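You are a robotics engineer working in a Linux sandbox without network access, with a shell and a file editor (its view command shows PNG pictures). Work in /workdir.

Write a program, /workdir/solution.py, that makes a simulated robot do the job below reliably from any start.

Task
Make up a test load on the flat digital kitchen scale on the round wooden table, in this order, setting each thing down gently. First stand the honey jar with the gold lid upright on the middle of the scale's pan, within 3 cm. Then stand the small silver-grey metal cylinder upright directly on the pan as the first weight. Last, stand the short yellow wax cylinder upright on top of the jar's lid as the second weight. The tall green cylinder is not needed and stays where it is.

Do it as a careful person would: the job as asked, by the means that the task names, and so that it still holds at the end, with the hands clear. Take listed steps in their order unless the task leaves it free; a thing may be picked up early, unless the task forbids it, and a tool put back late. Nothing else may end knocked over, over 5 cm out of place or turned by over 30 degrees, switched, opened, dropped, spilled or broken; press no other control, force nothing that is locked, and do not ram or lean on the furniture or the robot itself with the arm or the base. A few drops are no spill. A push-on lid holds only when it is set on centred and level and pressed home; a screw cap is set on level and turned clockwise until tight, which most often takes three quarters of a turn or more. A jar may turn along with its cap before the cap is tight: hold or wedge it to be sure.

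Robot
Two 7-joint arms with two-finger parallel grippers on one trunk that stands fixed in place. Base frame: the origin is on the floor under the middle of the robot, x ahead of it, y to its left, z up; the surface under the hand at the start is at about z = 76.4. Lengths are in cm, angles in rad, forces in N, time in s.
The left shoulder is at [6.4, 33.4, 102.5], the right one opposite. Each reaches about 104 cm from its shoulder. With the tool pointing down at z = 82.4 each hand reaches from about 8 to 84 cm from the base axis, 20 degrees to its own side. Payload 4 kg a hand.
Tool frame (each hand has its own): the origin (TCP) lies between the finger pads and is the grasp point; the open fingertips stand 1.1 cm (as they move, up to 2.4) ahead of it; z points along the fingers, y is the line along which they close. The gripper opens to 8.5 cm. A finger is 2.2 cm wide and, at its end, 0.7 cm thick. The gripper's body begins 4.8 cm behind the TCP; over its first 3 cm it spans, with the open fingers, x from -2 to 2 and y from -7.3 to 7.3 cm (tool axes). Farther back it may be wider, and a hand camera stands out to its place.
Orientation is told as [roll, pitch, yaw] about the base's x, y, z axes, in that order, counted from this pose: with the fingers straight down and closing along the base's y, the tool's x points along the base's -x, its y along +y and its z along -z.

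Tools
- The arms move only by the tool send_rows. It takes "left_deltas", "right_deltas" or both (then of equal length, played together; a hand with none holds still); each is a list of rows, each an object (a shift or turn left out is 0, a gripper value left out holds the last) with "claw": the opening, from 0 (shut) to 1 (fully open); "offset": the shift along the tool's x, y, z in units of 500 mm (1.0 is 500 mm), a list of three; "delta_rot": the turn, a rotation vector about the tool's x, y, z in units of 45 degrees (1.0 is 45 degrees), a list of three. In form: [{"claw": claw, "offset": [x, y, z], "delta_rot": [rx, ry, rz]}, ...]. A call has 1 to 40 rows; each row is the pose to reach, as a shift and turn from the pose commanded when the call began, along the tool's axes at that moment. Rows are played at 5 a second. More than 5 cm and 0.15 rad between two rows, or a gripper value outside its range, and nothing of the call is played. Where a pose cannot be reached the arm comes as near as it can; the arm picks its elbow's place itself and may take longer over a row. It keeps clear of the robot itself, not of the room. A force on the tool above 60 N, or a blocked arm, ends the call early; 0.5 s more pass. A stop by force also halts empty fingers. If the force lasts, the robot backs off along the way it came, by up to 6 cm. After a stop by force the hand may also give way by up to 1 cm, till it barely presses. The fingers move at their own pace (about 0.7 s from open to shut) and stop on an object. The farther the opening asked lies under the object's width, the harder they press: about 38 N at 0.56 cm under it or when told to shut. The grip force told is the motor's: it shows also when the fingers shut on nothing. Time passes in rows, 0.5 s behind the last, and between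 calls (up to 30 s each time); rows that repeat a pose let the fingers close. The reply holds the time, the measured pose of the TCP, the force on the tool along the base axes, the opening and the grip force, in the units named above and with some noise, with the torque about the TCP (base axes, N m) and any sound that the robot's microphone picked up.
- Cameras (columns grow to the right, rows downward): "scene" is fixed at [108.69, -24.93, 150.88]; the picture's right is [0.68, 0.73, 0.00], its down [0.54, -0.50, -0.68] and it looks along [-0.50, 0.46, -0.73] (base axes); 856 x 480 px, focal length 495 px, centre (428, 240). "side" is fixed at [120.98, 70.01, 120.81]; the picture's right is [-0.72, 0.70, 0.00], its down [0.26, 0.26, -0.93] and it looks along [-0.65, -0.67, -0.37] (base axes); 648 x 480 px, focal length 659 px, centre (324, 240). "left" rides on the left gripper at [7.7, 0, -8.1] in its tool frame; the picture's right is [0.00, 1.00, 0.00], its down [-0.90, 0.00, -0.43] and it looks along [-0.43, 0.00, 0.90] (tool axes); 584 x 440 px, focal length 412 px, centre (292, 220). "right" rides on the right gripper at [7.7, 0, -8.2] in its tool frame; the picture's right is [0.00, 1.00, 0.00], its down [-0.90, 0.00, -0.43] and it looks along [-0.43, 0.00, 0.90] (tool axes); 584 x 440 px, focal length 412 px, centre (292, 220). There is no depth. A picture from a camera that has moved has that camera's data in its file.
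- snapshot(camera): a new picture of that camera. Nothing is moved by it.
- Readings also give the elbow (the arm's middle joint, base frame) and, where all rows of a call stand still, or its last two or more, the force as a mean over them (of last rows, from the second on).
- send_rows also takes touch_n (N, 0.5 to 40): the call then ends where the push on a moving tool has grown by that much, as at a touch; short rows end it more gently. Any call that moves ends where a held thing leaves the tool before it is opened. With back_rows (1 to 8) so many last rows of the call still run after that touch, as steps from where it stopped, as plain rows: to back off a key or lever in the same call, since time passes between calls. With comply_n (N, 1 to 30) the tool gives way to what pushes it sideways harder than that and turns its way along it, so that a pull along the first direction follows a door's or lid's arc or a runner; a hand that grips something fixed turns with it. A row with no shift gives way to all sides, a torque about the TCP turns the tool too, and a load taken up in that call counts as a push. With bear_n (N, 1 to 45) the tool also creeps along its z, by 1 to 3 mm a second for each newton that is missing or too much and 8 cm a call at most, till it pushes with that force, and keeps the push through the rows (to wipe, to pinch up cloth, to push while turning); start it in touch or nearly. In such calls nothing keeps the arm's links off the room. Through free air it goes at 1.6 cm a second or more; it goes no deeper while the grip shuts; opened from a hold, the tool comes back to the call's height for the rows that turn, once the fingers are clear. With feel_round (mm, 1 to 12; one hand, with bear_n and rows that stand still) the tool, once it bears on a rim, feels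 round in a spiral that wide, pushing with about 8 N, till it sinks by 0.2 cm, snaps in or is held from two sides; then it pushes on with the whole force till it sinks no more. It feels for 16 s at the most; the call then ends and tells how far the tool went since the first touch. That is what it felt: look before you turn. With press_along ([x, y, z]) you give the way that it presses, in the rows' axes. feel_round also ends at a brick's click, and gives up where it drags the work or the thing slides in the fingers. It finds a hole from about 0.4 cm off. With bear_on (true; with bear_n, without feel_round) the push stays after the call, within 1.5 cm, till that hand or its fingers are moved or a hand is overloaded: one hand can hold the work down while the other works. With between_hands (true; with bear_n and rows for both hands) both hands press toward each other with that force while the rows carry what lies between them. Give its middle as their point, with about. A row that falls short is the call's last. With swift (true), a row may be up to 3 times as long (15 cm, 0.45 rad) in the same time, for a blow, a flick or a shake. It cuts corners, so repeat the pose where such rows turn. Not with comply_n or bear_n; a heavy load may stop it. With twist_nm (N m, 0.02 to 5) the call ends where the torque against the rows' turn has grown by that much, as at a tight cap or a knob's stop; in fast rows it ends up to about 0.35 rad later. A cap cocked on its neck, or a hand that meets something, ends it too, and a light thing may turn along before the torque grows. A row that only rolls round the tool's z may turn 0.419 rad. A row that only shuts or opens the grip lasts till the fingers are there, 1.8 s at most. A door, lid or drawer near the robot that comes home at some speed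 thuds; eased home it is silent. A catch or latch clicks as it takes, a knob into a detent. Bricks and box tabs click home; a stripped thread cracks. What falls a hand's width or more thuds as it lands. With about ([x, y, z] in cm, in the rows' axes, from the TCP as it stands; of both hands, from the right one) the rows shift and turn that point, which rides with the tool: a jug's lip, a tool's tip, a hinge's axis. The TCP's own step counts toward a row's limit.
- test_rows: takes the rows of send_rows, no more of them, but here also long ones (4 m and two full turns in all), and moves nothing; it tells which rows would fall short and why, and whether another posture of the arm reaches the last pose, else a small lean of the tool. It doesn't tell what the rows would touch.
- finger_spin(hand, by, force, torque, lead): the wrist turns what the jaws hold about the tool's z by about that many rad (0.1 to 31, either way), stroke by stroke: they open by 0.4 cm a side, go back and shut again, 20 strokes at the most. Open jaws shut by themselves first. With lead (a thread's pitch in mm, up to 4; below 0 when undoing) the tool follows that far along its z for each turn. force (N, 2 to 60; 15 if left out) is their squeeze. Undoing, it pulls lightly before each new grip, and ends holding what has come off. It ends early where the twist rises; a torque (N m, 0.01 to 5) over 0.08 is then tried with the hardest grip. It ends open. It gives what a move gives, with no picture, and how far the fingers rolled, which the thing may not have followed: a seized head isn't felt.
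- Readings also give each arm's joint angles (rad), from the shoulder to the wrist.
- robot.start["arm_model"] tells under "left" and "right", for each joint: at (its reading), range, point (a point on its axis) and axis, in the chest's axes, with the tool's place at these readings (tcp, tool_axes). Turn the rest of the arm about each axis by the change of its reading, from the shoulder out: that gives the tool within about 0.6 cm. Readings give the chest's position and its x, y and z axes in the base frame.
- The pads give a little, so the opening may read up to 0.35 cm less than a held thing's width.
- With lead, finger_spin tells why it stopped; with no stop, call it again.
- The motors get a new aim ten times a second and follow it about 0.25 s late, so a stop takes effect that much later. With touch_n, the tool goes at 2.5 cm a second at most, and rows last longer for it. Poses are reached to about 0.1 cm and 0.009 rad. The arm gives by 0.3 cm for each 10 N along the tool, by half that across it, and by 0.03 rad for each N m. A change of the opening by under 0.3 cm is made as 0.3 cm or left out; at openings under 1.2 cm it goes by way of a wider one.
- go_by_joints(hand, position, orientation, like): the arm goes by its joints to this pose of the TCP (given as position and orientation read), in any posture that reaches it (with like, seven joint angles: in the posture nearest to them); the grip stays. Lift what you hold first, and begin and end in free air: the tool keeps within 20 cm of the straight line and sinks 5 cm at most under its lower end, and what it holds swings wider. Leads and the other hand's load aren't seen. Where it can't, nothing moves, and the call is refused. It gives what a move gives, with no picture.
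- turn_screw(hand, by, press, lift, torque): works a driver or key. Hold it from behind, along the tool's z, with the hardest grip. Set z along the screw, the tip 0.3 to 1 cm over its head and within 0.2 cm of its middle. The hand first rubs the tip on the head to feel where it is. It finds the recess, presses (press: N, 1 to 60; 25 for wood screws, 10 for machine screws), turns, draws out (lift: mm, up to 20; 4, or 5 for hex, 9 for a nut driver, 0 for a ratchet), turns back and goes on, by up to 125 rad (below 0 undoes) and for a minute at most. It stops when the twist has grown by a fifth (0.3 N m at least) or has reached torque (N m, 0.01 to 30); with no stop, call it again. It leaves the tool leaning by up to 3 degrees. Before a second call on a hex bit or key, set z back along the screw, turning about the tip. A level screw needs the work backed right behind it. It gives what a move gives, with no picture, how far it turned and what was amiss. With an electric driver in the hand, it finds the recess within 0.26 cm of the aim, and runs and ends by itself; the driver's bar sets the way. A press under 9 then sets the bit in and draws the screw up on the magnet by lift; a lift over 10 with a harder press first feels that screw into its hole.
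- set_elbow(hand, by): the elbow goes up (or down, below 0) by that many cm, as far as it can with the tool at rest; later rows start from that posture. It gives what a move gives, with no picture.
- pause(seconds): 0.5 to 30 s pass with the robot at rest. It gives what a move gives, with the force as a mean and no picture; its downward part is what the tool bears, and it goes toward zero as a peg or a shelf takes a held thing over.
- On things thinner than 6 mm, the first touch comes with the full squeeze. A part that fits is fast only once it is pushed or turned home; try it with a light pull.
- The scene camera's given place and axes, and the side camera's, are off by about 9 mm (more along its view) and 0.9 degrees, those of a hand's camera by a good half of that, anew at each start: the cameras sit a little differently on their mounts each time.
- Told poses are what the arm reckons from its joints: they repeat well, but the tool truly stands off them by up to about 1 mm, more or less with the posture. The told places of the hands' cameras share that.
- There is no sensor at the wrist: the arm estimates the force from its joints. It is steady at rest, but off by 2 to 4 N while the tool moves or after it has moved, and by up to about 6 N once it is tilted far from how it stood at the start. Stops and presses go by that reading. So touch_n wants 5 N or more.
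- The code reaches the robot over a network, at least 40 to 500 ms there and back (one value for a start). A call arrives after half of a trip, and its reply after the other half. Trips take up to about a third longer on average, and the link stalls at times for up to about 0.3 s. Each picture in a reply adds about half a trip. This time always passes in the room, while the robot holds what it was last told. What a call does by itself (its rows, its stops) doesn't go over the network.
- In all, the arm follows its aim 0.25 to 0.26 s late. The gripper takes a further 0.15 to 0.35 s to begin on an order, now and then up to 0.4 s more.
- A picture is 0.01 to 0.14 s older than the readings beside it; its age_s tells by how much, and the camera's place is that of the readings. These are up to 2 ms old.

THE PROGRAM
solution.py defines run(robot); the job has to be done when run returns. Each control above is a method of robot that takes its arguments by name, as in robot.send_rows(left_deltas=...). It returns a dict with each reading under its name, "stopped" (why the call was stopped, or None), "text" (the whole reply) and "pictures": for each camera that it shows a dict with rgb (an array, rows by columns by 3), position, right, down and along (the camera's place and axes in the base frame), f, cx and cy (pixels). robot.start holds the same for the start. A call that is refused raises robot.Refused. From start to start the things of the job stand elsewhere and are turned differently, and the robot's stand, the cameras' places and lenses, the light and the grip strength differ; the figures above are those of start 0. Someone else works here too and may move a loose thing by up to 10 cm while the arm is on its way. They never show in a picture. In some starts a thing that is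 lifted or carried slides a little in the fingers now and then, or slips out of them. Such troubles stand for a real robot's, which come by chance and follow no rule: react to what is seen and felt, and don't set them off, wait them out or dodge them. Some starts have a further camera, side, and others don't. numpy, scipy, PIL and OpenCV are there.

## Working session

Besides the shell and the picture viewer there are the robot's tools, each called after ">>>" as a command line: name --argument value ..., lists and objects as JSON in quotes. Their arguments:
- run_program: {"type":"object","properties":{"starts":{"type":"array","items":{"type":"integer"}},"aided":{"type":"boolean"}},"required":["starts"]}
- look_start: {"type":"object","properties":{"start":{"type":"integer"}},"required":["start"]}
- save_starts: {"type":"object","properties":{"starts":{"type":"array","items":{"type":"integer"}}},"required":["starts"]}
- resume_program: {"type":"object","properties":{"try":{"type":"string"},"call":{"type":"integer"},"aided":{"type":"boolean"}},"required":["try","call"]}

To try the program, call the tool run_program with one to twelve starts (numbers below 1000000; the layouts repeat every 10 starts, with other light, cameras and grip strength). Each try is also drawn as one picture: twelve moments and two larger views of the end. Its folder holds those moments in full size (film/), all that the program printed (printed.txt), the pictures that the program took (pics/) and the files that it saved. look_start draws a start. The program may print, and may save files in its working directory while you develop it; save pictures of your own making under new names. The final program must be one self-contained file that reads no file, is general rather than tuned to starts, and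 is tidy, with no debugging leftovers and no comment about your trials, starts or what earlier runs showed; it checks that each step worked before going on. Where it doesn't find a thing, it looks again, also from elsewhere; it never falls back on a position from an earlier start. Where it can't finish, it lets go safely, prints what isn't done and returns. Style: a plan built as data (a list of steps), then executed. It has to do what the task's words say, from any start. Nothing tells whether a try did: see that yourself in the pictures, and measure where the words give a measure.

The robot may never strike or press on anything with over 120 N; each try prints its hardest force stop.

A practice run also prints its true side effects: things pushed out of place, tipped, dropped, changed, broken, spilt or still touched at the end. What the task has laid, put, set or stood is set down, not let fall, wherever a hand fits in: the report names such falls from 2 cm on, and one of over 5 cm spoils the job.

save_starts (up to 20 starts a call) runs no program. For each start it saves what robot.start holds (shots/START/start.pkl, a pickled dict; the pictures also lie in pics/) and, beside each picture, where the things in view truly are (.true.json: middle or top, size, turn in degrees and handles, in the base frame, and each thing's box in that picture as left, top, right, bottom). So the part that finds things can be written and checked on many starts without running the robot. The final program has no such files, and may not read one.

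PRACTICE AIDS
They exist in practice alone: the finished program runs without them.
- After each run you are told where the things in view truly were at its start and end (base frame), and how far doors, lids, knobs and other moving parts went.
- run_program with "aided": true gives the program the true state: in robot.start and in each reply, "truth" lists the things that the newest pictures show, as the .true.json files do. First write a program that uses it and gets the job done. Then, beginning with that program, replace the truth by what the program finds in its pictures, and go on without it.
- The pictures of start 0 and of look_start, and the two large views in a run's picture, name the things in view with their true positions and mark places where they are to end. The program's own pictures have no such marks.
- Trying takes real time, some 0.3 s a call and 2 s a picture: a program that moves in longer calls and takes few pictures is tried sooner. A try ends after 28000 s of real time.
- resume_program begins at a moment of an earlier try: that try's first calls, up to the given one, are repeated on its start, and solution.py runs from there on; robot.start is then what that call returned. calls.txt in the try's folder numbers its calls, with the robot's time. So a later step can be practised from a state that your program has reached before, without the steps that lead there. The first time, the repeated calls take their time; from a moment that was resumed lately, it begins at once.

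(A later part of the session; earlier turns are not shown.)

View /workdir/v/a.png

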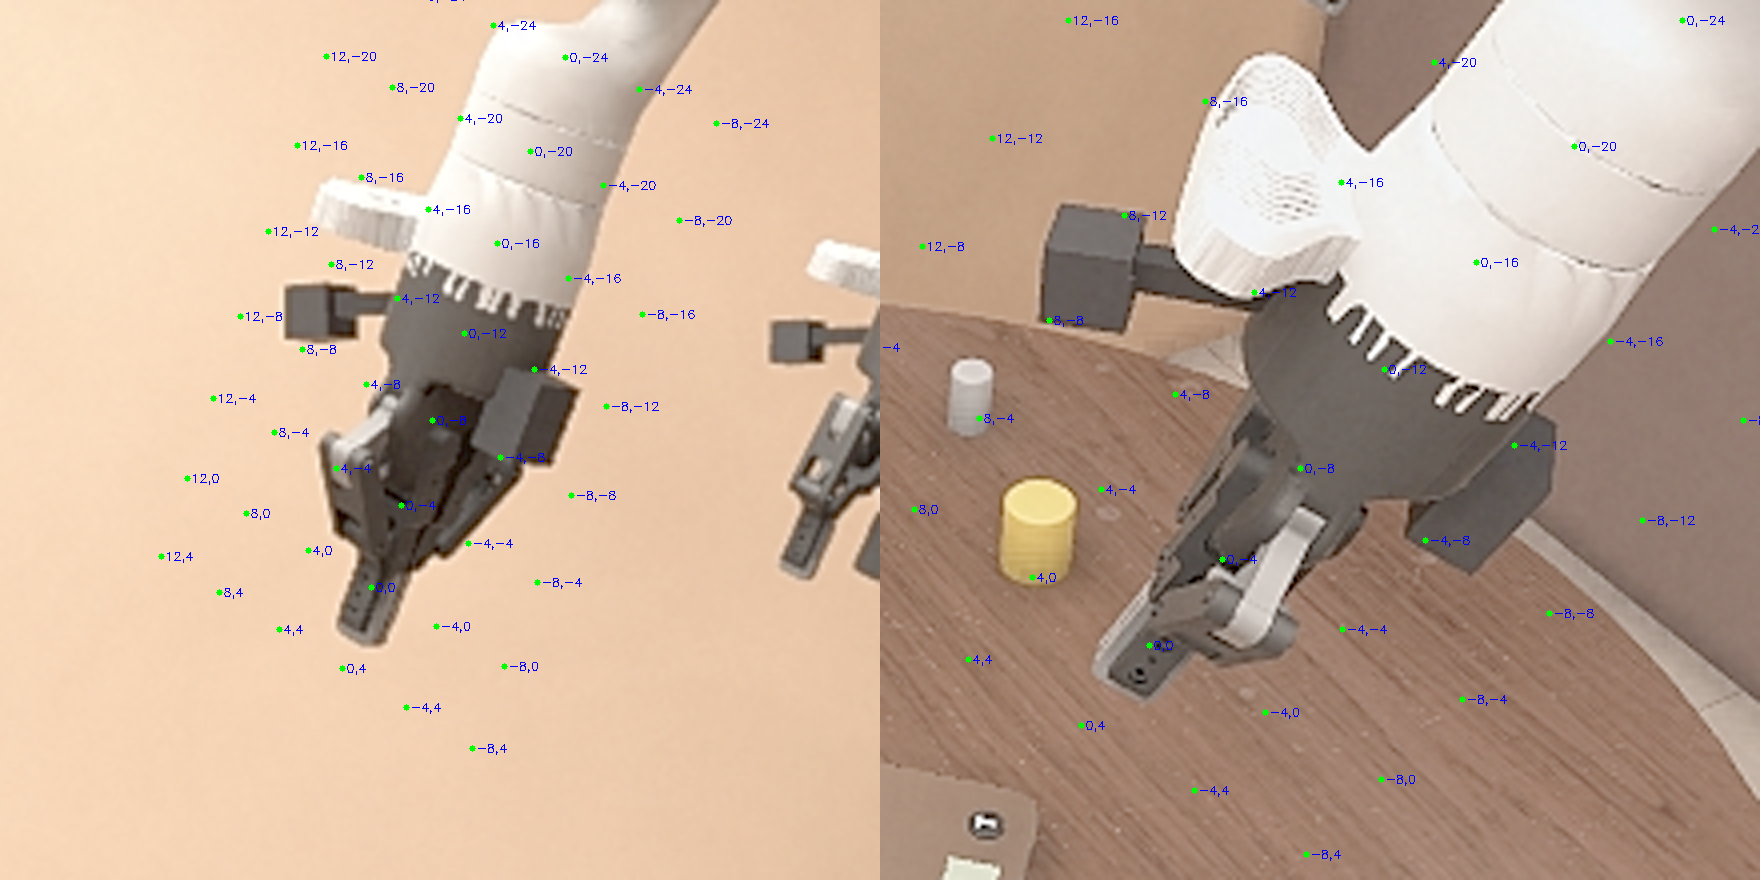

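```bash
mkdir -p /workdir/dev && cd /workdir/dev && cat > aided1.py <<'E'
import time, os, pickle, numpy as np
from collections import namedtuple
from scipy.spatial.transform import Rotation as Rot
TABLE_Z=76.4; PAN_Z=78.2
UP=np.array([0,0,1.])
SH={'jar':(3.5,9.9),'metal':(1.2,4.0),'wax':(1.9,4.5),'green':(1.8,8.0)}
NAMES={'honey jar':'jar','solder ingot':'metal','cake of wax':'wax','bar of polishing compound':'green','kitchen scale pan':'pan'}
def ori(az,t): return Rot.from_euler('ZY',[az,-t]).as_matrix()@np.diag([1.,-1,-1])
def wrap(a): return (a+np.pi)%(2*np.pi)-np.pi
def box(x,y,z,s=0.9):
    g=np.stack(np.meshgrid(*[np.linspace(a,b,int(np.ceil(abs(b-a)/s))+1) for a,b in (x,y,z)],indexing='ij'),-1)
    m=np.ones(g.shape[:3],bool); m[1:-1,1:-1,1:-1]=False
    return g[m]
def tip(w): return -3.3+np.sqrt(5.75**2-(w/2-0.55)**2)
def hand_points(w):
    a,t=w/2,tip(w)
    f=np.vstack([box((-1.1,1.1),(a,a+0.8),(t-3.8,t)),box((-1.4,1.4),(a+.2,a+2.2),(t-5.2,t-3.4)),box((-0.9,0.9),(a,a+1.6),(t-3.8,t-1)),box((-2,2),(0,7.3),(-9,-4.8),1.3)])
    return np.vstack([f,f*[1,-1,1],box((-4.2,4.2),(-4.2,4.2),(-24,-8),2),box((-6.3,-4),(-2.2,2.2),(-12.5,-7.8),1.5),box((4,10.2),(-2,2),(-12,-7.5),1.5),box((4,9.5),(-4.6,4.6),(-16,-13),2)])
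def gap(P,obs):
    d=np.full(P.shape[:-1],99.)
    for b,r,h in obs:
        q=P-b; dr=np.hypot(q[...,0],q[...,1])-r; dz=q[...,2]-h
        d=np.minimum(d,np.where((dr<0)&(dz<0),np.maximum(dr,dz),np.hypot(np.maximum(dr,0),np.maximum(dz,0))))
    return d.min()
class Job:
    def __init__(s,robot):
        s.robot=robot; s.r=robot.start; s.n=0; s.T={}; s.log=[]
        s.sh={h:np.array(s.r['chest position'])+s.r['arm_model'][h]['point'][1] for h in ('left','right')}
        s.take(robot.start); s.cams=list(robot.start['pictures'])
    def take(s,r):
        for t in r.get('truth',[]):
            if t['name'] in NAMES:
                n=NAMES[t['name']]
                s.T[n]=t
    def base(s,n):
        t=s.T[n]
        return np.array(t['top']) if n=='pan' else np.array([*t['centre'][:2],t['foot_top_z'][0]])
    def pose(s,h): return np.array(s.r[h+'_position']), Rot.from_euler('xyz',s.r[h+'_orientation']).as_matrix()@np.diag([-1.,1,-1])
    def azt(s,h):
        R=s.pose(h)[1]; az=np.arctan2(R[0,1],-R[1,1]); return az,np.arctan2(R[0,2]*np.cos(az)+R[1,2]*np.sin(az),-R[2,2])
    def snap(s,cam,tag):
        if cam not in s.cams: return
        x=s.robot.snapshot(camera=cam); s.take(x)
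        s.log.append(dict(tag=tag,cam=cam,pic=x['pictures'][cam],truth=x['truth'],known=dict(s.T),r={k:v for k,v in s.r.items() if k not in('pictures','text','truth','arm_model')}))
    def rows(s,h,poses,claw=None):
        p0,R0=s.pose(h); out=[]
        for p,R in poses:
            d={'offset':list(R0.T@(p-p0)/50),'delta_rot':list(Rot.from_matrix(R0.T@R).as_rotvec()/(np.pi/4))}
            if claw is not None: d['claw']=claw
            out.append(d)
        return out
    def send(s,tag,**kw):
        s.r=s.robot.send_rows(**kw); s.take(s.r)
        h='left' if 'left_deltas' in kw else 'right'
        print(f"{s.r['time_s']:6.1f} {tag:10s} {h} p={s.r[h+'_position']} F={s.r[h+'_wrist_force']} w={s.r[h+'_grip_width']} gf={s.r[h+'_gripper_force']} q={np.round(s.r[h+'_joint angles'],2).tolist()} stop={s.r['stopped']}", {k:v for k,v in s.r.items() if not k.startswith(('left','right','chest')) and k not in('text','truth','pictures','stopped','time_s') or 'short' in k})
        return s.r['stopped']
    def path(s,h,p,az,t,speed=4.0,n=None,a0=None):
        p0=s.pose(h)[0]; a,t0=s.azt(h); a=a if a0 is None else a0
        n=n or int(np.clip(np.ceil(1.5*max(np.linalg.norm(p-p0)/speed,np.hypot(az-a,t-t0)/0.14)),2,40))
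        u=np.arange(1,n+1)/n; u=u*u*(3-2*u)
        return [(p0+(p-p0)*k,ori(a+(az-a)*k,t0+(t-t0)*k)) for k in u]
    def move(s,tag,h,p,az,t,speed=4.0,claw=None,**kw):
        return s.send(tag,**{h+'_deltas':s.rows(h,s.path(h,np.array(p,float),az,t,speed),claw)},**kw)
    def grip(s,h,w): s.send('grip',**{h+'_deltas':[{'claw':float(np.clip(w/8.5,0,1))}]})
    def reach(s,h,p,az,t):
        R=ori(az,t); d=p-31*R[:,2]-s.sh[h]; L=np.linalg.norm(d)
        if L>71 or L<27: return False
        rad=np.arctan2(d[1],d[0])
        if abs(wrap(az-rad))>np.radians(115): return False
        el=np.arcsin(d[2]/L)-np.arccos((L*L+31.4**2-42.1**2)/(2*L*31.4))
        fore=np.array([np.cos(el)*np.cos(rad),np.cos(el)*np.sin(rad),np.sin(el)]); upv=np.array([-np.sin(el)*np.cos(rad),-np.sin(el)*np.sin(rad),np.cos(el)])
        return np.arccos(fore@R[:,2])<1.9 and -(upv@R[:,2])>0.3
    def obstacles(s,skip): return [(s.base(n),*SH[n]) for n in SH if n in s.T and n!=skip]
    def gh(s,n,t):
        if n=='jar': return 6.7-0.5*np.sin(t)
        return 0.7+tip(2*SH[n][0])*np.cos(t)+1.1*np.sin(t)
    def best_az(s,h,n,b,t,w):
        P=hand_points(w); obs=s.obstacles(n); best=(-99,None)
        p=b+UP*s.gh(n,t); rad=np.arctan2(*(p-s.sh[h])[1::-1])
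        for az in rad+np.radians(np.arange(-100,101,10)):
            R=ori(az,t)
            if not all(s.reach(h,q,az,t) for q in (p,p+UP*12,p-R[:,2]*10)): continue
            Q=p+P@R.T
            g=min(gap(Q-R[:,2]*k,obs) for k in (0,2,4,7))
            sc=min(g,3)-0.5*abs(az-rad)
            if sc>best[0]: best=(sc,az)
        return best
    def choose(s,n,targets):
        best=(-50,)
        for h in ('left','right'):
            for t in np.radians([10,20,30,40,50]):
                a,az=s.best_az(h,n,s.base(n),t,min(8.5,2*SH[n][0]+3))
                if az is None: continue
                for b in targets:
                    c,az2=s.best_az(h,n,b,t,min(8.5,2*SH[n][0]+1.5))
                    sc=a+c-1.5*abs(t-0.35)-0.01*np.linalg.norm(s.base(n)-s.sh[h])
                    if sc>best[0]: best=(sc,h,t,az,b,az2,a,c)
        print('choose',n,best); return best[1:6]
    def park(s,h):
        sg=1 if h=='left' else -1
        if np.linalg.norm(s.pose(h)[0]-[45,sg*48,112])>2: s.move('park',h,[45,sg*48,112],sg*0.3,0.2)
    def show(s,n): print('     truth',n,{k:v for k,v in s.T[n].items() if k in('centre','tilt','yaw','foot_top_z')})
    def run(s):
        kw={}
        for h,sg in (('left',1),('right',-1)):
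            m=s.r['arm_model'][h]; a,_=s.azt(h)
            q7=m['at'][6]*np.sign(m['axis'][6][2])
            a0=np.pi+wrap(a-np.pi) if q7>0 else -np.pi+wrap(a-np.pi)
            kw[h+'_deltas']=s.rows(h,s.path(h,np.array([50,sg*22,116.]),0,0.35,n=38,a0=a0))
        s.send('flip',**kw)
        s.snap('left','survey'); s.snap('right','survey')
        s.send('shut',left_deltas=[{'claw':0}],right_deltas=[{'claw':0}])
        s.snap('left','shut'); s.snap('right','shut')
        s.send('survey',**{h+'_deltas':s.rows(h,s.path(h,np.array([76,sg*22,116.]),0,0.55,n=12),1.0) for h,sg in (('left',1),('right',-1))})
        s.snap('left','survey'); s.snap('right','survey')
        for n in ('jar','metal','wax'):
            pan=s.base('pan')
            if n=='jar': tg=[pan]
            elif n=='metal': tg=[pan+[a*4.4,b*4.6,0] for a in(1,-1) for b in (1,-1)]
            else: tg=[s.base('jar')+UP*9.9]
            h,t,az,b,az2=s.choose(n,tg); o='left' if h=='right' else 'right'
            s.park(o)
            R=ori(az,t); w=min(8.5,2*SH[n][0]+3); g=s.gh(n,t)
            p=s.base(n)+UP*g
            s.move('over',h,(p-R[:,2]*10)*[1,1,0]+UP*103,az,t,claw=1.0); s.snap(h,'over '+n); s.show(n)
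            for k in range(3):
                p=s.base(n)+UP*g
                s.move('hover',h,p-R[:,2]*9,az,t,claw=w/8.5); s.snap(h,'hover '+n); s.show(n)
                if np.linalg.norm(s.base(n)+UP*g-p)<0.3: break
            s.move('down',h,p,az,t,speed=2.0); s.snap(h,'down '+n); s.show(n)
            s.grip(h,0); s.snap(h,'grip '+n); s.show(n)
            z=max(b[2],TABLE_Z+(8 if n=='jar' else 11.7))+2.5+g
            st=s.move('lift',h,[*p[:2],z],az,t,speed=3); s.snap(h,'lift '+n); s.show(n)
            if not st:
                st=s.move('carry',h,[*b[:2],z],az2,t,speed=3); s.snap(h,'carry '+n); s.show(n)
            if not st:
                st=s.move('lower',h,b+UP*(g+2),az2,t,speed=2); s.snap(h,'lower '+n); s.show(n)
            if st or s.r[h+'_grip_width']<1:
                print(s.r['text']); s.robot.pause(seconds=2); s.snap('scene','lost'); s.snap(h,'lost'); s.show(n); s.grip(h,8.5)
                s.move('up',h,s.pose(h)[0]+UP*15,*s.azt(h)); s.snap(h,'lost'); s.show(n); return
            p0,R2=s.pose(h)
            s.send('touch',**{h+'_deltas':s.rows(h,[(p0-UP*0.15*k,R2) for k in range(1,21)])},touch_n=6); s.show(n)
            s.grip(h,min(8.5,2*SH[n][0]+1.5)); s.snap(h,'open '+n); s.show(n)
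            s.move('back',h,s.pose(h)[0]-R2[:,2]*9,az2,t); s.snap(h,'back '+n)
            s.move('up',h,s.pose(h)[0]*[1,1,0]+UP*106,az2,t,claw=1.0); s.snap(h,'up '+n); s.show(n)
        s.snap('side','end')
def run(robot):
    j=Job(robot)
    try: j.run()
    finally: pickle.dump(j.log,open('log.pkl','wb'))
E
cp aided1.py ../solution.py
```

```text
(no output)
```

>>> run_program --starts '[0,3]' --aided true

```text
start 0: the program ran to its end; ended at 97 s after 75 calls; force stops 0; side effects: none; picture: runs/003_start0/film.png
truly, at the start (base frame, cm): honey jar middle [86.6, 38.6, 81.2], turned 20.0 degrees; kitchen scale pan top [66.8, 14.9, 78.2], turned -90.0 degrees; solder ingot middle [75.5, -5.7, 78.4], turned 109.0 degrees; cake of wax middle [89.1, 0.2, 78.6], turned 48.0 degrees; lid middle [86.6, 38.6, 85.6], turned 20.0 degrees; kitchen scale tare button middle [56.4, 9.4, 78.3], slid to -0.0 (shut 0.0, open 0.2); kitchen scale middle [65.0, 14.9, 77.3], turned -90.0 degrees
truly, at the end (base frame, cm): honey jar middle [66.9, 14.9, 83.0], turned -10.0 degrees; kitchen scale pan top [66.8, 14.9, 78.2], turned -90.0 degrees; solder ingot middle [62.4, 10.3, 80.2], turned 135.0 degrees; cake of wax middle [67.0, 14.9, 90.4], turned 65.0 degrees; lid middle [66.9, 14.9, 87.4], turned -10.0 degrees; kitchen scale tare button middle [56.4, 9.4, 78.3], slid to -0.0 (shut 0.0, open 0.2); kitchen scale middle [65.0, 14.9, 77.3], turned -90.0 degrees; bar of polishing compound middle [83.0, 27.9, 80.4], turned -90.0 degrees
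truly, parts that move: kitchen scale tare button slides from 0 (shut) to 2 (open) mm: -0 at the start, -0 to -0 on the way, -0 at the end
, 1.03, 0.04, 0.39, -0.01] stop=None {}
     truth wax {'centre': [89.1, 0.2, 78.6], 'yaw': 48.0, 'tilt': 0, 'foot_top_z': [76.4, 80.9]}
  79.2 down       right p=[89.08, 0.24, 79.58] F=[-0.3, -1.4, 1.1] w=6.85 gf=0.2 q=[0.36, 1.28, -0.04, 0.66, 0.03, 0.5, 0.0] stop=None {}
     truth wax {'centre': [89.1, 0.2, 78.6], 'yaw': 48.0, 'tilt': 0, 'foot_top_z': [76.4, 80.9]}
  81.2 grip       right p=[89.1, 0.24, 79.61] F=[-0.4, -1.2, 0.9] w=3.74 gf=37.5 q=[0.36, 1.28, -0.04, 0.66, 0.03, 0.5, 0.0] stop=None {}
     truth wax {'centre': [89.1, 0.3, 78.6], 'yaw': 48.0, 'tilt': 0, 'foot_top_z': [76.4, 80.9]}
  83.5 lift       right p=[89.1, 0.24, 93.74] F=[2.5, -0.1, -1.7] w=3.74 gf=37.7 q=[0.37, 1.14, -0.03, 0.52, 0.03, 0.78, 0.0] stop=None {}
     truth wax {'centre': [89.1, 0.2, 92.8], 'yaw': 48.0, 'tilt': 0, 'foot_top_z': [90.5, 95.0]}
  87.0 carry      right p=[66.86, 14.95, 93.91] F=[1.4, -0.8, 0.8] w=3.74 gf=37.6 q=[0.63, 0.79, -0.06, 1.26, 0.08, 0.4, -0.04] stop=None {}
     truth wax {'centre': [66.9, 14.9, 92.9], 'yaw': 65.0, 'tilt': 0, 'foot_top_z': [90.7, 95.2]}
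  88.1 lower      right p=[66.99, 14.86, 93.25] F=[0.4, 0.3, 1.4] w=3.74 gf=37.5 q=[0.63, 0.8, -0.06, 1.27, 0.08, 0.37, -0.04] stop=None {}
     truth wax {'centre': [67.0, 14.9, 92.3], 'yaw': 65.0, 'tilt': 0, 'foot_top_z': [90.0, 94.5]}
  92.4 touch      right p=[66.98, 14.87, 91.37] F=[0.4, 0.6, 2.0] w=3.74 gf=37.5 q=[0.63, 0.82, -0.06, 1.3, 0.08, 0.33, -0.05] stop=stopped in row 18 (right hand): the force on the tool changed by as much as was asked; the commanded pose now lies on the row's line, as far along as the tool got {'stopped in row 18 (right hand)': "the force on the tool changed by as much as was asked; the commanded pose now lies on the row's line, as far along as the tool got"}
     truth wax {'centre': [67.0, 14.9, 90.4], 'yaw': 65.0, 'tilt': 0, 'foot_top_z': [88.1, 92.6]}
  93.6 grip       right p=[66.98, 14.87, 91.36] F=[0.4, 0.6, 1.6] w=5.29 gf=0.1 q=[0.63, 0.82, -0.06, 1.3, 0.08, 0.33, -0.05] stop=None {}
     truth wax {'centre': [67.0, 14.9, 90.4], 'yaw': 65.0, 'tilt': 0, 'foot_top_z': [88.1, 92.6]}
  95.1 back       right p=[62.42, 11.15, 98.25] F=[1.9, 0.9, -0.8] w=5.29 gf=0.0 q=[0.62, 0.61, -0.06, 1.46, 0.08, 0.37, -0.05] stop=None {}
  96.4 up         right p=[62.42, 11.19, 106.01] F=[1.4, -1.0, -1.6] w=8.51 gf=0.0 q=[0.61, 0.55, -0.08, 1.31, 0.06, 0.6, -0.03] stop=None {}
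     truth wax {'centre': [67.0, 14.9, 90.4], 'yaw': 65.0, 'tilt': 0, 'foot_top_z': [88.1, 92.6]}

start 3: the program ran to its end; ended at 37 s after 26 calls; force stops 0; side effects: honey tipped; picture: runs/003_start3/film.png
truly, at the start (base frame, cm): honey jar middle [94.1, 27.4, 81.2], turned -109.0 degrees; kitchen scale pan top [74.6, 0.0, 78.2], turned -90.0 degrees; solder ingot middle [72.4, -38.9, 78.4], turned 157.0 degrees; cake of wax middle [66.2, -27.5, 78.6], turned 106.0 degrees; lid middle [94.1, 27.4, 85.6], turned -109.0 degrees; kitchen scale tare button middle [64.2, -5.5, 78.3], slid to -0.0 (shut 0.0, open 0.2)
truly, at the end (base frame, cm): honey jar middle [102.5, 26.1, 79.9], turned -97.0 degrees; kitchen scale pan top [74.6, 0.0, 78.2], turned -90.0 degrees; solder ingot middle [72.4, -38.9, 78.4], turned 157.0 degrees; cake of wax middle [66.2, -27.5, 78.6], turned 106.0 degrees; lid middle [106.9, 25.6, 79.9], turned -97.0 degrees; bar of polishing compound middle [90.8, 13.0, 80.4], turned -90.0 degrees; kitchen scale middle [72.8, 0.0, 77.3], turned -90.0 degrees
truly, parts that move: kitchen scale tare button slides from 0 (shut) to 2 (open) mm: -0 at the start, -0 to -0 on the way, -0 at the end
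=[-0.1, 0.98, -0.37, 1.05, 0.58, 0.48, -0.36] stop=None {}
     truth jar {'centre': [94.1, 27.4, 81.2], 'yaw': -109.0, 'tilt': 0, 'foot_top_z': [76.4, 86.0]}
  24.9 down       left p=[94.05, 27.46, 82.64] F=[2.3, 0.4, 0.5] w=8.53 gf=0.1 q=[-0.05, 1.23, -0.38, 0.74, 0.57, 0.53, -0.28] stop=None {}
     truth jar {'centre': [94.1, 27.4, 81.2], 'yaw': -109.0, 'tilt': 0, 'foot_top_z': [76.4, 86.0]}
  27.0 grip       left p=[94.06, 27.38, 82.74] F=[2.9, -1.6, 1.0] w=6.72 gf=31.8 q=[-0.05, 1.22, -0.38, 0.75, 0.57, 0.53, -0.28] stop=None {}
     truth jar {'centre': [94.1, 27.4, 81.2], 'yaw': -108.0, 'tilt': 0, 'foot_top_z': [76.4, 86.0]}
  29.6 lift       left p=[93.4, 27.24, 87.93] F=[0.4, 0.2, -5.0] w=6.72 gf=32.1 q=[-0.06, 1.19, -0.46, 0.63, 0.57, 0.75, -0.22] stop=stopped in row 6 (left hand): the arm was blocked; the commanded pose is now the measured one {'stops so far': 1, 'stopped in row 6 (left hand)': 'the arm was blocked; the commanded pose is now the measured one'}
     truth jar {'centre': [93.2, 27.3, 85.1], 'yaw': -108.0, 'tilt': 4, 'foot_top_z': [80.0, 90.3]}
time_s: 29.6
left_position: [93.4, 27.24, 87.93]
left_orientation: [0.005, 0.642, 3.08]
left_wrist_force: [0.4, 0.2, -5.0]
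left_moment: [-0.18, -0.25, -0.09]
left_grip_width: 6.72
left_gripper_force: 32.1
left_joint angles: [-0.056, 1.189, -0.464, 0.63, 0.567, 0.749, -0.222]
left_elbow: [44.9, 35.79, 118.39]
right_position: [45.04, -47.94, 111.88]
right_orientation: [0.002, 0.203, 2.838]
right_wrist_force: [-2.0, 1.4, 1.0]
right_moment: [-0.03, -0.3, -0.04]
right_grip_width: 8.53
right_gripper_force: 0.0
right_joint angles: [-0.347, 0.099, 0.035, 1.539, -0.017, 1.3, 0.082]
right_elbow: [9.8, -34.89, 144.31]
left joints allow a turn about the tool's z of: [3.316, -3.142]
chest position: [0.01, -0.02, 102.47]
chest axes: [[1.0, 0.0, -0.0002], [0.0, 1.0, 0.0], [0.0002, 0.0, 1.0]]
stops so far: 1
stopped in row 6 (left hand): the arm was blocked; the commanded pose is now the measured one
     truth jar {'centre': [93.6, 27.4, 86.6], 'yaw': -108.0, 'tilt': 3, 'foot_top_z': [81.6, 91.7]}
  34.4 grip       left p=[93.67, 27.38, 89.54] F=[0.2, 2.5, 0.5] w=8.53 gf=0.0 q=[-0.06, 1.18, -0.47, 0.62, 0.56, 0.76, -0.22] stop=None {'stops so far': 1}
  36.6 up         left p=[93.49, 27.45, 104.5] F=[-0.6, 1.5, 0.8] w=8.53 gf=0.1 q=[0.05, 1.18, -0.49, 0.07, 0.49, 1.23, -0.02] stop=None {'stops so far': 1}
     truth jar {'centre': [102.5, 26.1, 79.9], 'yaw': -97.0, 'tilt': 90, 'foot_top_z': [75.9, 83.9]}
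```

```bash
cd /workdir; grep -v "^ *truth" runs/003_start3/printed.txt | head -12 | cut -c1-220; echo; grep -v "^ *truth" runs/003_start0/printed.txt | head -36| cut -c1-190
```

```text
   8.2 flip       left p=[50.09, 22.0, 116.0] F=[0.0, 1.6, 1.5] w=8.53 gf=0.1 q=[-0.13, 0.12, -0.52, 1.44, 0.2, 1.28, -0.4] stop=None {}
  10.6 shut       left p=[50.08, 22.0, 116.02] F=[-0.1, 1.5, 1.5] w=0.0 gf=25.3 q=[-0.13, 0.12, -0.52, 1.44, 0.2, 1.28, -0.4] stop=None {}
  14.1 survey     left p=[76.02, 21.97, 116.11] F=[0.8, 1.8, -0.2] w=8.53 gf=0.0 q=[0.02, 0.64, -0.46, 0.79, 0.46, 1.23, -0.36] stop=None {}
choose jar (np.float64(4.292124833097566), 'left', np.float64(0.6981317007977318), np.float64(-0.06774644384144225), array([74.6,  0. , 78.2]), np.float64(-0.9748097958798303), np.float64(3.0), np.float64(2.7382006122008
  18.6 park       right p=[44.99, -48.0, 111.9] F=[-0.4, 1.4, 0.3] w=8.53 gf=0.0 q=[-0.35, 0.1, 0.04, 1.54, -0.02, 1.3, 0.08] stop=None {}
  20.7 over       left p=[87.72, 27.82, 102.98] F=[0.0, 1.1, 0.1] w=8.53 gf=0.1 q=[-0.12, 0.87, -0.48, 0.87, 0.52, 0.78, -0.24] stop=None {}
  22.6 hover      left p=[88.35, 27.76, 89.74] F=[1.6, 1.7, 0.7] w=8.53 gf=0.1 q=[-0.1, 0.98, -0.37, 1.05, 0.58, 0.48, -0.36] stop=None {}
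  24.9 down       left p=[94.05, 27.46, 82.64] F=[2.3, 0.4, 0.5] w=8.53 gf=0.1 q=[-0.05, 1.23, -0.38, 0.74, 0.57, 0.53, -0.28] stop=None {}
  27.0 grip       left p=[94.06, 27.38, 82.74] F=[2.9, -1.6, 1.0] w=6.72 gf=31.8 q=[-0.05, 1.22, -0.38, 0.75, 0.57, 0.53, -0.28] stop=None {}
  29.6 lift       left p=[93.4, 27.24, 87.93] F=[0.4, 0.2, -5.0] w=6.72 gf=32.1 q=[-0.06, 1.19, -0.46, 0.63, 0.57, 0.75, -0.22] stop=stopped in row 6 (left hand): the arm was blocked; the commanded pose is now the measur
time_s: 29.6
left_position: [93.4, 27.24, 87.93]

   8.2 flip       left p=[50.04, 22.04, 116.05] F=[-0.6, 0.2, -0.6] w=8.51 gf=0.1 q=[0.74, 0.09, 0.48, 1.47, 0.05, 1.26, -0.27] stop=None {}
  10.0 shut       left p=[50.04, 22.04, 116.05] F=[-0.5, 0.0, -0.6] w=0.0 gf=30.1 q=[0.74, 0.09, 0.48, 1.47, 0.05, 1.26, -0.27] stop=None {}
  13.3 survey     left p=[75.97, 21.98, 116.04] F=[-0.4, -0.8, -1.0] w=8.47 gf=0.1 q=[0.41, 0.62, 0.51, 0.82, -0.26, 1.21, -0.04] stop=None {}
choose jar (np.float64(4.458126742767501), 'left', np.float64(0.5235987755982988), np.float64(-0.2840864053737639), array([66.8, 14.9, 78.2]), np.float64(-0.8204220821381721), np.float64(2.8
  17.4 park       right p=[44.91, -48.05, 112.09] F=[1.8, 0.2, 0.5] w=8.51 gf=0.1 q=[-0.13, 0.09, 0.29, 1.55, -0.05, 1.3, 0.13] stop=None {}
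  19.9 over       left p=[81.82, 39.98, 102.96] F=[0.2, -1.2, 0.4] w=8.47 gf=0.1 q=[-0.09, 0.82, 0.28, 0.82, -0.51, 1.1, 0.66] stop=None {}
  21.6 hover      left p=[82.32, 39.85, 90.6] F=[-0.1, -0.3, 1.0] w=8.47 gf=0.1 q=[-0.09, 0.91, 0.21, 1.03, -0.55, 0.81, 0.77] stop=None {}
  23.8 down       left p=[86.59, 38.61, 82.85] F=[-0.3, 0.0, 0.0] w=8.47 gf=0.0 q=[-0.07, 1.1, 0.22, 0.87, -0.59, 0.77, 0.76] stop=None {}
  25.8 grip       left p=[86.58, 38.57, 82.89] F=[-0.1, -0.1, -0.1] w=6.92 gf=37.5 q=[-0.07, 1.1, 0.22, 0.87, -0.59, 0.76, 0.76] stop=None {}
  27.7 lift       left p=[86.58, 38.6, 93.43] F=[0.5, -0.3, -6.4] w=6.92 gf=37.7 q=[-0.07, 1.0, 0.26, 0.74, -0.53, 0.99, 0.64] stop=None {}
  31.6 carry      left p=[66.84, 14.87, 93.31] F=[0.6, -1.3, -4.7] w=6.92 gf=38.1 q=[0.13, 0.61, -0.0, 1.52, -0.53, 0.65, 1.06] stop=None {}
  33.3 lower      left p=[66.8, 14.93, 86.49] F=[0.0, -1.6, -4.5] w=6.92 gf=37.6 q=[0.09, 0.71, -0.06, 1.59, -0.62, 0.51, 1.18] stop=None {}
  37.3 touch      left p=[66.79, 14.95, 84.7] F=[0.5, -0.3, -2.7] w=6.92 gf=37.2 q=[0.08, 0.74, -0.09, 1.61, -0.63, 0.46, 1.22] stop=stopped in row 17 (left hand): the force on the tool chan
  38.5 grip       left p=[66.81, 14.94, 84.73] F=[0.7, 0.0, -0.9] w=8.47 gf=0.1 q=[0.08, 0.74, -0.09, 1.61, -0.63, 0.46, 1.22] stop=None {}
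  40.2 back       left p=[63.76, 18.26, 92.48] F=[0.3, -0.9, -1.3] w=8.47 gf=0.2 q=[0.03, 0.56, -0.06, 1.66, -0.58, 0.61, 1.17] stop=None {}
  42.0 up         left p=[63.8, 18.26, 106.05] F=[-0.1, 0.1, -1.5] w=8.47 gf=0.1 q=[0.09, 0.42, 0.02, 1.42, -0.44, 0.96, 0.94] stop=None {}
choose metal (np.float64(3.5380082671162345), 'right', np.float64(0.3490658503988659), np.float64(0.3814758749069049), array([62.4, 10.3, 78.2]), np.float64(0.8364127697906117), np.float64(3
  45.8 park       left p=[45.09, 48.17, 111.91] F=[0.7, -2.1, -0.3] w=8.47 gf=0.1 q=[-0.04, 0.1, 0.4, 1.54, -0.07, 1.31, 0.15] stop=None {}
  50.2 over       right p=[72.38, -6.97, 102.98] F=[-0.8, -0.8, 0.4] w=8.51 gf=0.0 q=[0.37, 0.77, -0.02, 0.82, 0.01, 1.2, 0.0] stop=None {}
  52.1 hover      right p=[72.55, -6.83, 88.16] F=[1.2, -0.3, 1.5] w=5.4 gf=0.0 q=[0.36, 0.87, -0.02, 1.11, 0.02, 0.82, 0.0] stop=None {}
  54.2 down       right p=[75.52, -5.64, 79.8] F=[0.8, -0.2, 1.0] w=5.4 gf=0.0 q=[0.36, 1.05, -0.02, 1.01, 0.01, 0.74, 0.01] stop=None {}
  56.2 grip       right p=[75.52, -5.67, 79.82] F=[0.7, -1.7, 1.1] w=2.41 gf=38.3 q=[0.36, 1.04, -0.02, 1.01, 0.01, 0.74, 0.0] stop=None {}
  58.5 lift       right p=[75.44, -5.67, 93.94] F=[0.1, 0.4, -2.4] w=2.41 gf=37.4 q=[0.37, 0.9, -0.02, 0.84, 0.02, 1.05, 0.0] stop=None {}
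  61.4 carry      right p=[62.34, 10.22, 93.87] F=[0.9, 0.4, -2.3] w=2.41 gf=37.9 q=[0.55, 0.82, -0.16, 1.04, 0.06, 0.95, 0.18] stop=None {}
  63.7 lower      right p=[62.43, 10.36, 83.57] F=[1.9, -0.1, 0.0] w=2.41 gf=37.8 q=[0.55, 0.92, -0.15, 1.17, 0.07, 0.71, 0.18] stop=None {}
  67.8 touch      right p=[62.44, 10.31, 81.6] F=[1.2, 1.1, 2.5] w=2.41 gf=38.0 q=[0.55, 0.95, -0.15, 1.18, 0.07, 0.67, 0.18] stop=stopped in row 17 (right hand): the force on the tool chang
  69.0 grip       right p=[62.43, 10.31, 81.6] F=[0.9, 1.0, 2.2] w=3.89 gf=0.1 q=[0.55, 0.95, -0.15, 1.18, 0.07, 0.67, 0.18] stop=None {}
  70.4 back       right p=[60.28, 8.02, 90.08] F=[0.5, -0.6, -0.7] w=3.89 gf=0.1 q=[0.52, 0.78, -0.16, 1.24, 0.06, 0.78, 0.18] stop=None {}
  72.3 up         right p=[60.37, 8.05, 105.97] F=[0.4, 0.0, -0.4] w=8.51 gf=0.1 q=[0.53, 0.69, -0.18, 0.88, 0.04, 1.24, 0.18] stop=None {}
choose wax (np.float64(2.426539168686847), 'right', np.float64(0.6981317007977318), np.float64(0.38608642167129653), array([66.9, 14.9, 88.1]), np.float64(0.6729914618149336), np.float64(3.0
  75.1 over       right p=[83.24, -2.3, 103.2] F=[0.3, 0.0, 0.3] w=8.51 gf=0.0 q=[0.37, 0.86, -0.03, 0.8, 0.03, 0.78, -0.01] stop=None {}
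  77.1 hover      right p=[83.73, -1.97, 86.34] F=[0.2, -0.7, 2.4] w=6.85 gf=0.0 q=[0.36, 1.02, -0.03, 1.03, 0.04, 0.39, -0.01] stop=None {}
  79.2 down       right p=[89.08, 0.24, 79.58] F=[-0.3, -1.4, 1.1] w=6.85 gf=0.2 q=[0.36, 1.28, -0.04, 0.66, 0.03, 0.5, 0.0] stop=None {}
  81.2 grip       right p=[89.1, 0.24, 79.61] F=[-0.4, -1.2, 0.9] w=3.74 gf=37.5 q=[0.36, 1.28, -0.04, 0.66, 0.03, 0.5, 0.0] stop=None {}
  83.5 lift       right p=[89.1, 0.24, 93.74] F=[2.5, -0.1, -1.7] w=3.74 gf=37.7 q=[0.37, 1.14, -0.03, 0.52, 0.03, 0.78, 0.0] stop=None {}
  87.0 carry      right p=[66.86, 14.95, 93.91] F=[1.4, -0.8, 0.8] w=3.74 gf=37.6 q=[0.63, 0.79, -0.06, 1.26, 0.08, 0.4, -0.04] stop=None {}
```

View /workdir/runs/003_start3/film.png

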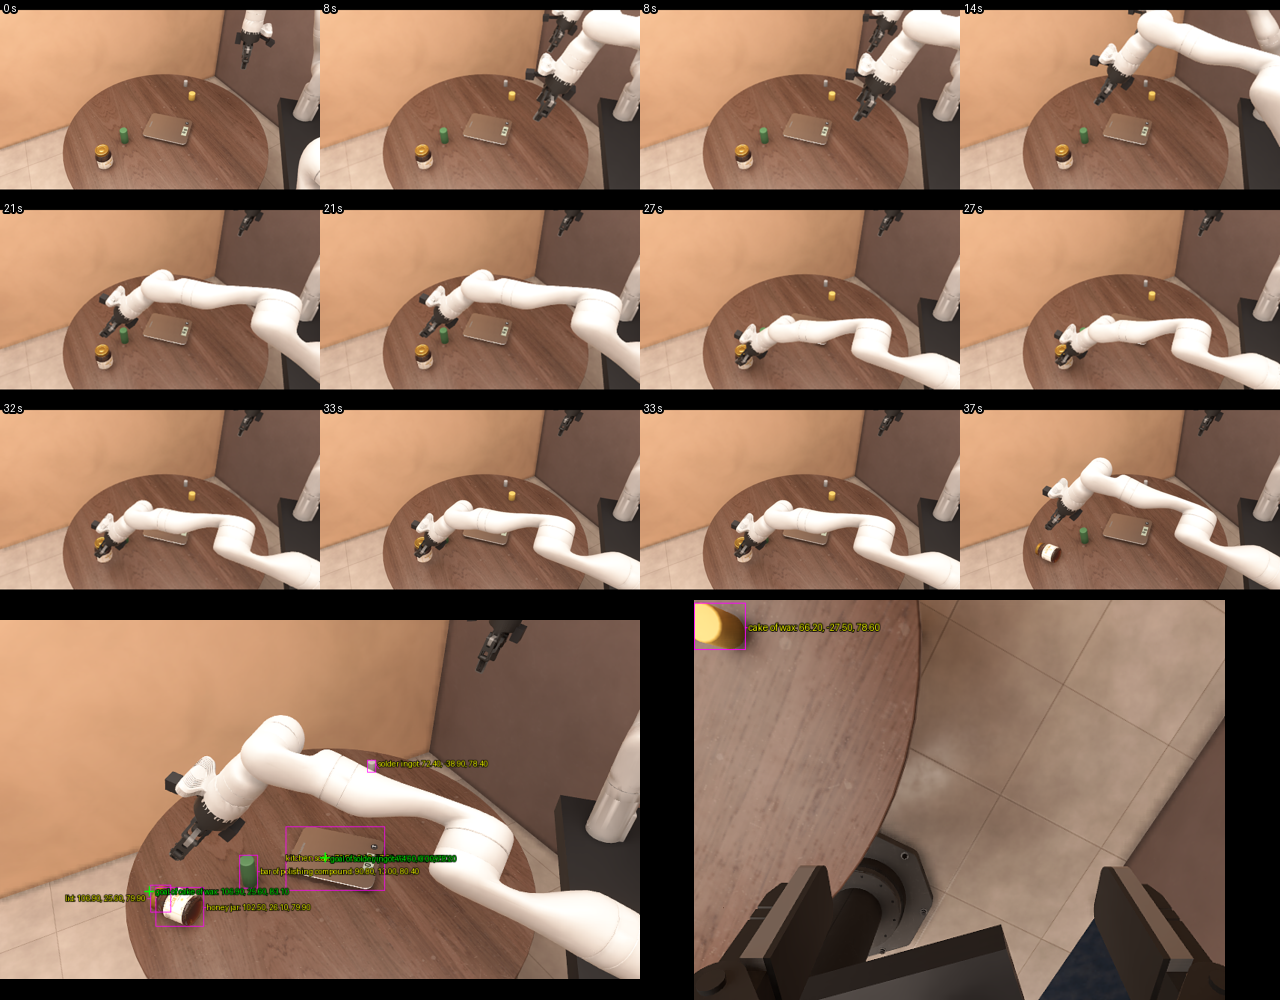

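```bash
cd /workdir; cat runs/003_start3/calls.txt | tr '\n' ';'; python3 - <<'E'
s=open('dev/aided1.py').read()
s=s[:s.index('def run(robot)')]+'''
def run(robot):
    j=Job(robot); h='left'
    p,R=j.pose(h); az,t=j.azt(h)
    for step in (0.4,1.0,2.0):
        p0=j.pose(h)[0]
        n=int(10/step)
        j.send('lift%.1f'%step,left_deltas=j.rows(h,[(p+UP*step*k,R) for k in range(1,n+1)]))
        print(j.r['left_orientation'])
        j.r=robot.pause(seconds=1.5); print(j.r['left_position'],j.r['left_orientation'],j.r['left_wrist_force'])
        j.move('down',h,p+UP*0.3,az,t,speed=1.5)
    j.move('diag',h,p+[-5,0,10],az,t,speed=2)
    j.move('down',h,p+UP*0.3,az,t,speed=1.5)
'''
open('solution.py','w').write(s)
E
```

```text
1 8.2 s send_rows;2 8.4 s snapshot;3 8.6 s snapshot;4 10.6 s send_rows;5 10.7 s snapshot;6 11.0 s snapshot;7 14.1 s send_rows;8 14.3 s snapshot;9 14.7 s snapshot;10 18.6 s send_rows;11 20.7 s send_rows;12 20.8 s snapshot;13 22.6 s send_rows;14 22.8 s snapshot;15 24.9 s send_rows;16 25.1 s snapshot;17 27.0 s send_rows;18 27.1 s snapshot;19 29.6 s send_rows;20 29.7 s snapshot;21 32.5 s pause;22 32.6 s snapshot;23 32.9 s snapshot;24 34.4 s send_rows;25 36.6 s send_rows;26 36.8 s snapshot;
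```

>>> resume_program --try "003_start3" --call 17 --aided true

```text
start 3: the program ran to its end; ended at 57 s after 11 calls; force stops 0; side effects: honey is still touched; picture: runs/004_start3/film.png
truly, at the start (base frame, cm): honey jar middle [94.1, 27.4, 81.2], turned -109.0 degrees; kitchen scale pan top [74.6, 0.0, 78.2], turned -90.0 degrees; solder ingot middle [72.4, -38.9, 78.4], turned 157.0 degrees; cake of wax middle [66.2, -27.5, 78.6], turned 106.0 degrees; lid middle [94.1, 27.4, 85.6], turned -109.0 degrees; kitchen scale tare button middle [64.2, -5.5, 78.3], slid to -0.0 (shut 0.0, open 0.2)
truly, at the end (base frame, cm): honey jar middle [94.2, 27.3, 81.4], turned -108.0 degrees; kitchen scale pan top [74.6, 0.0, 78.2], turned -90.0 degrees; solder ingot middle [72.4, -38.9, 78.4], turned 157.0 degrees; cake of wax middle [66.2, -27.5, 78.6], turned 106.0 degrees; lid middle [93.7, 27.4, 85.9], turned -108.0 degrees; bar of polishing compound middle [90.8, 13.0, 80.4], turned -90.0 degrees; kitchen scale middle [72.8, 0.0, 77.3], turned -90.0 degrees
truly, parts that move: kitchen scale tare button slides from 0 (shut) to 2 (open) mm: -0 at the start, -0 to -0 on the way, -0 at the end
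  32.6 lift0.4    left p=[94.05, 27.4, 92.71] F=[-0.3, 1.7, -5.4] w=6.72 gf=31.8 q=[-0.06, 1.13, -0.46, 0.64, 0.56, 0.74, -0.22] stop=None {}
[-0.002, 0.7, 3.077]
[94.06, 27.44, 92.69] [-0.002, 0.7, 3.077] [-0.5, 1.9, -5.1]
  37.5 down       left p=[94.07, 27.37, 83.18] F=[0.5, 3.0, -3.0] w=6.72 gf=31.7 q=[-0.05, 1.22, -0.38, 0.75, 0.58, 0.54, -0.29] stop=None {}
  40.2 lift1.0    left p=[94.02, 27.41, 93.13] F=[0.2, 1.3, -2.9] w=6.72 gf=31.5 q=[-0.06, 1.12, -0.44, 0.65, 0.52, 0.73, -0.21] stop=None {}
[0.005, 0.705, 3.08]
[93.98, 27.41, 92.58] [0.007, 0.702, 3.082] [0.7, 1.2, -4.6]
  45.0 down       left p=[94.14, 27.46, 83.54] F=[1.7, 2.3, 3.0] w=6.72 gf=31.9 q=[-0.06, 1.22, -0.4, 0.74, 0.6, 0.55, -0.29] stop=None {}
  47.2 lift2.0    left p=[93.02, 27.23, 86.4] F=[1.0, 2.5, -6.2] w=6.72 gf=31.9 q=[-0.06, 1.19, -0.44, 0.68, 0.54, 0.7, -0.22] stop=stopped in row 5 (left hand): the arm was blocked; the commanded pose is now the measured one {'stops so far': 1, 'stopped in row 5 (left hand)': 'the arm was blocked; the commanded pose is now the measured one'}
[0.017, 0.639, 3.087]
[93.34, 27.33, 88.06] [0.014, 0.656, 3.086] [0.0, 0.8, -5.0]
  51.2 down       left p=[94.05, 27.42, 83.52] F=[0.2, 1.5, 2.1] w=6.72 gf=32.2 q=[-0.05, 1.22, -0.38, 0.74, 0.56, 0.55, -0.27] stop=None {'stops so far': 1}
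  53.6 diag       left p=[88.98, 27.43, 92.2] F=[2.0, 1.2, -3.4] w=6.72 gf=31.7 q=[-0.08, 0.97, -0.37, 1.0, 0.54, 0.54, -0.33] stop=None {'stops so far': 1}
  56.5 down       left p=[94.11, 27.33, 83.47] F=[-0.1, 0.7, -0.8] w=6.72 gf=31.5 q=[-0.05, 1.21, -0.38, 0.75, 0.58, 0.53, -0.29] stop=None {'stops so far': 1}
```

```bash
cd /workdir; python3 - <<'E'
s=open('dev/aided1.py').read()
s=s.replace("[*p[:2],z],az,t,speed=3)","[*p[:2],z],az,t,speed=1.0)").replace("[*b[:2],z],az2,t,speed=3)","[*b[:2],z],az2,t,speed=2)")
s=s.replace("def run(robot):\n    j=Job(robot)","def run(robot):\n    import sys; sys.stdout=open('out.txt','w',buffering=1)\n    j=Job(robot)")
s=s.replace("""            p0,R2=s.pose(h)
""","""            p0,R2=s.pose(h); s.snap('side','held '+n)
""")
open('dev/aided1.py','w').write(s); open('solution.py','w').write(s)
E
```

```text
(no output)
```

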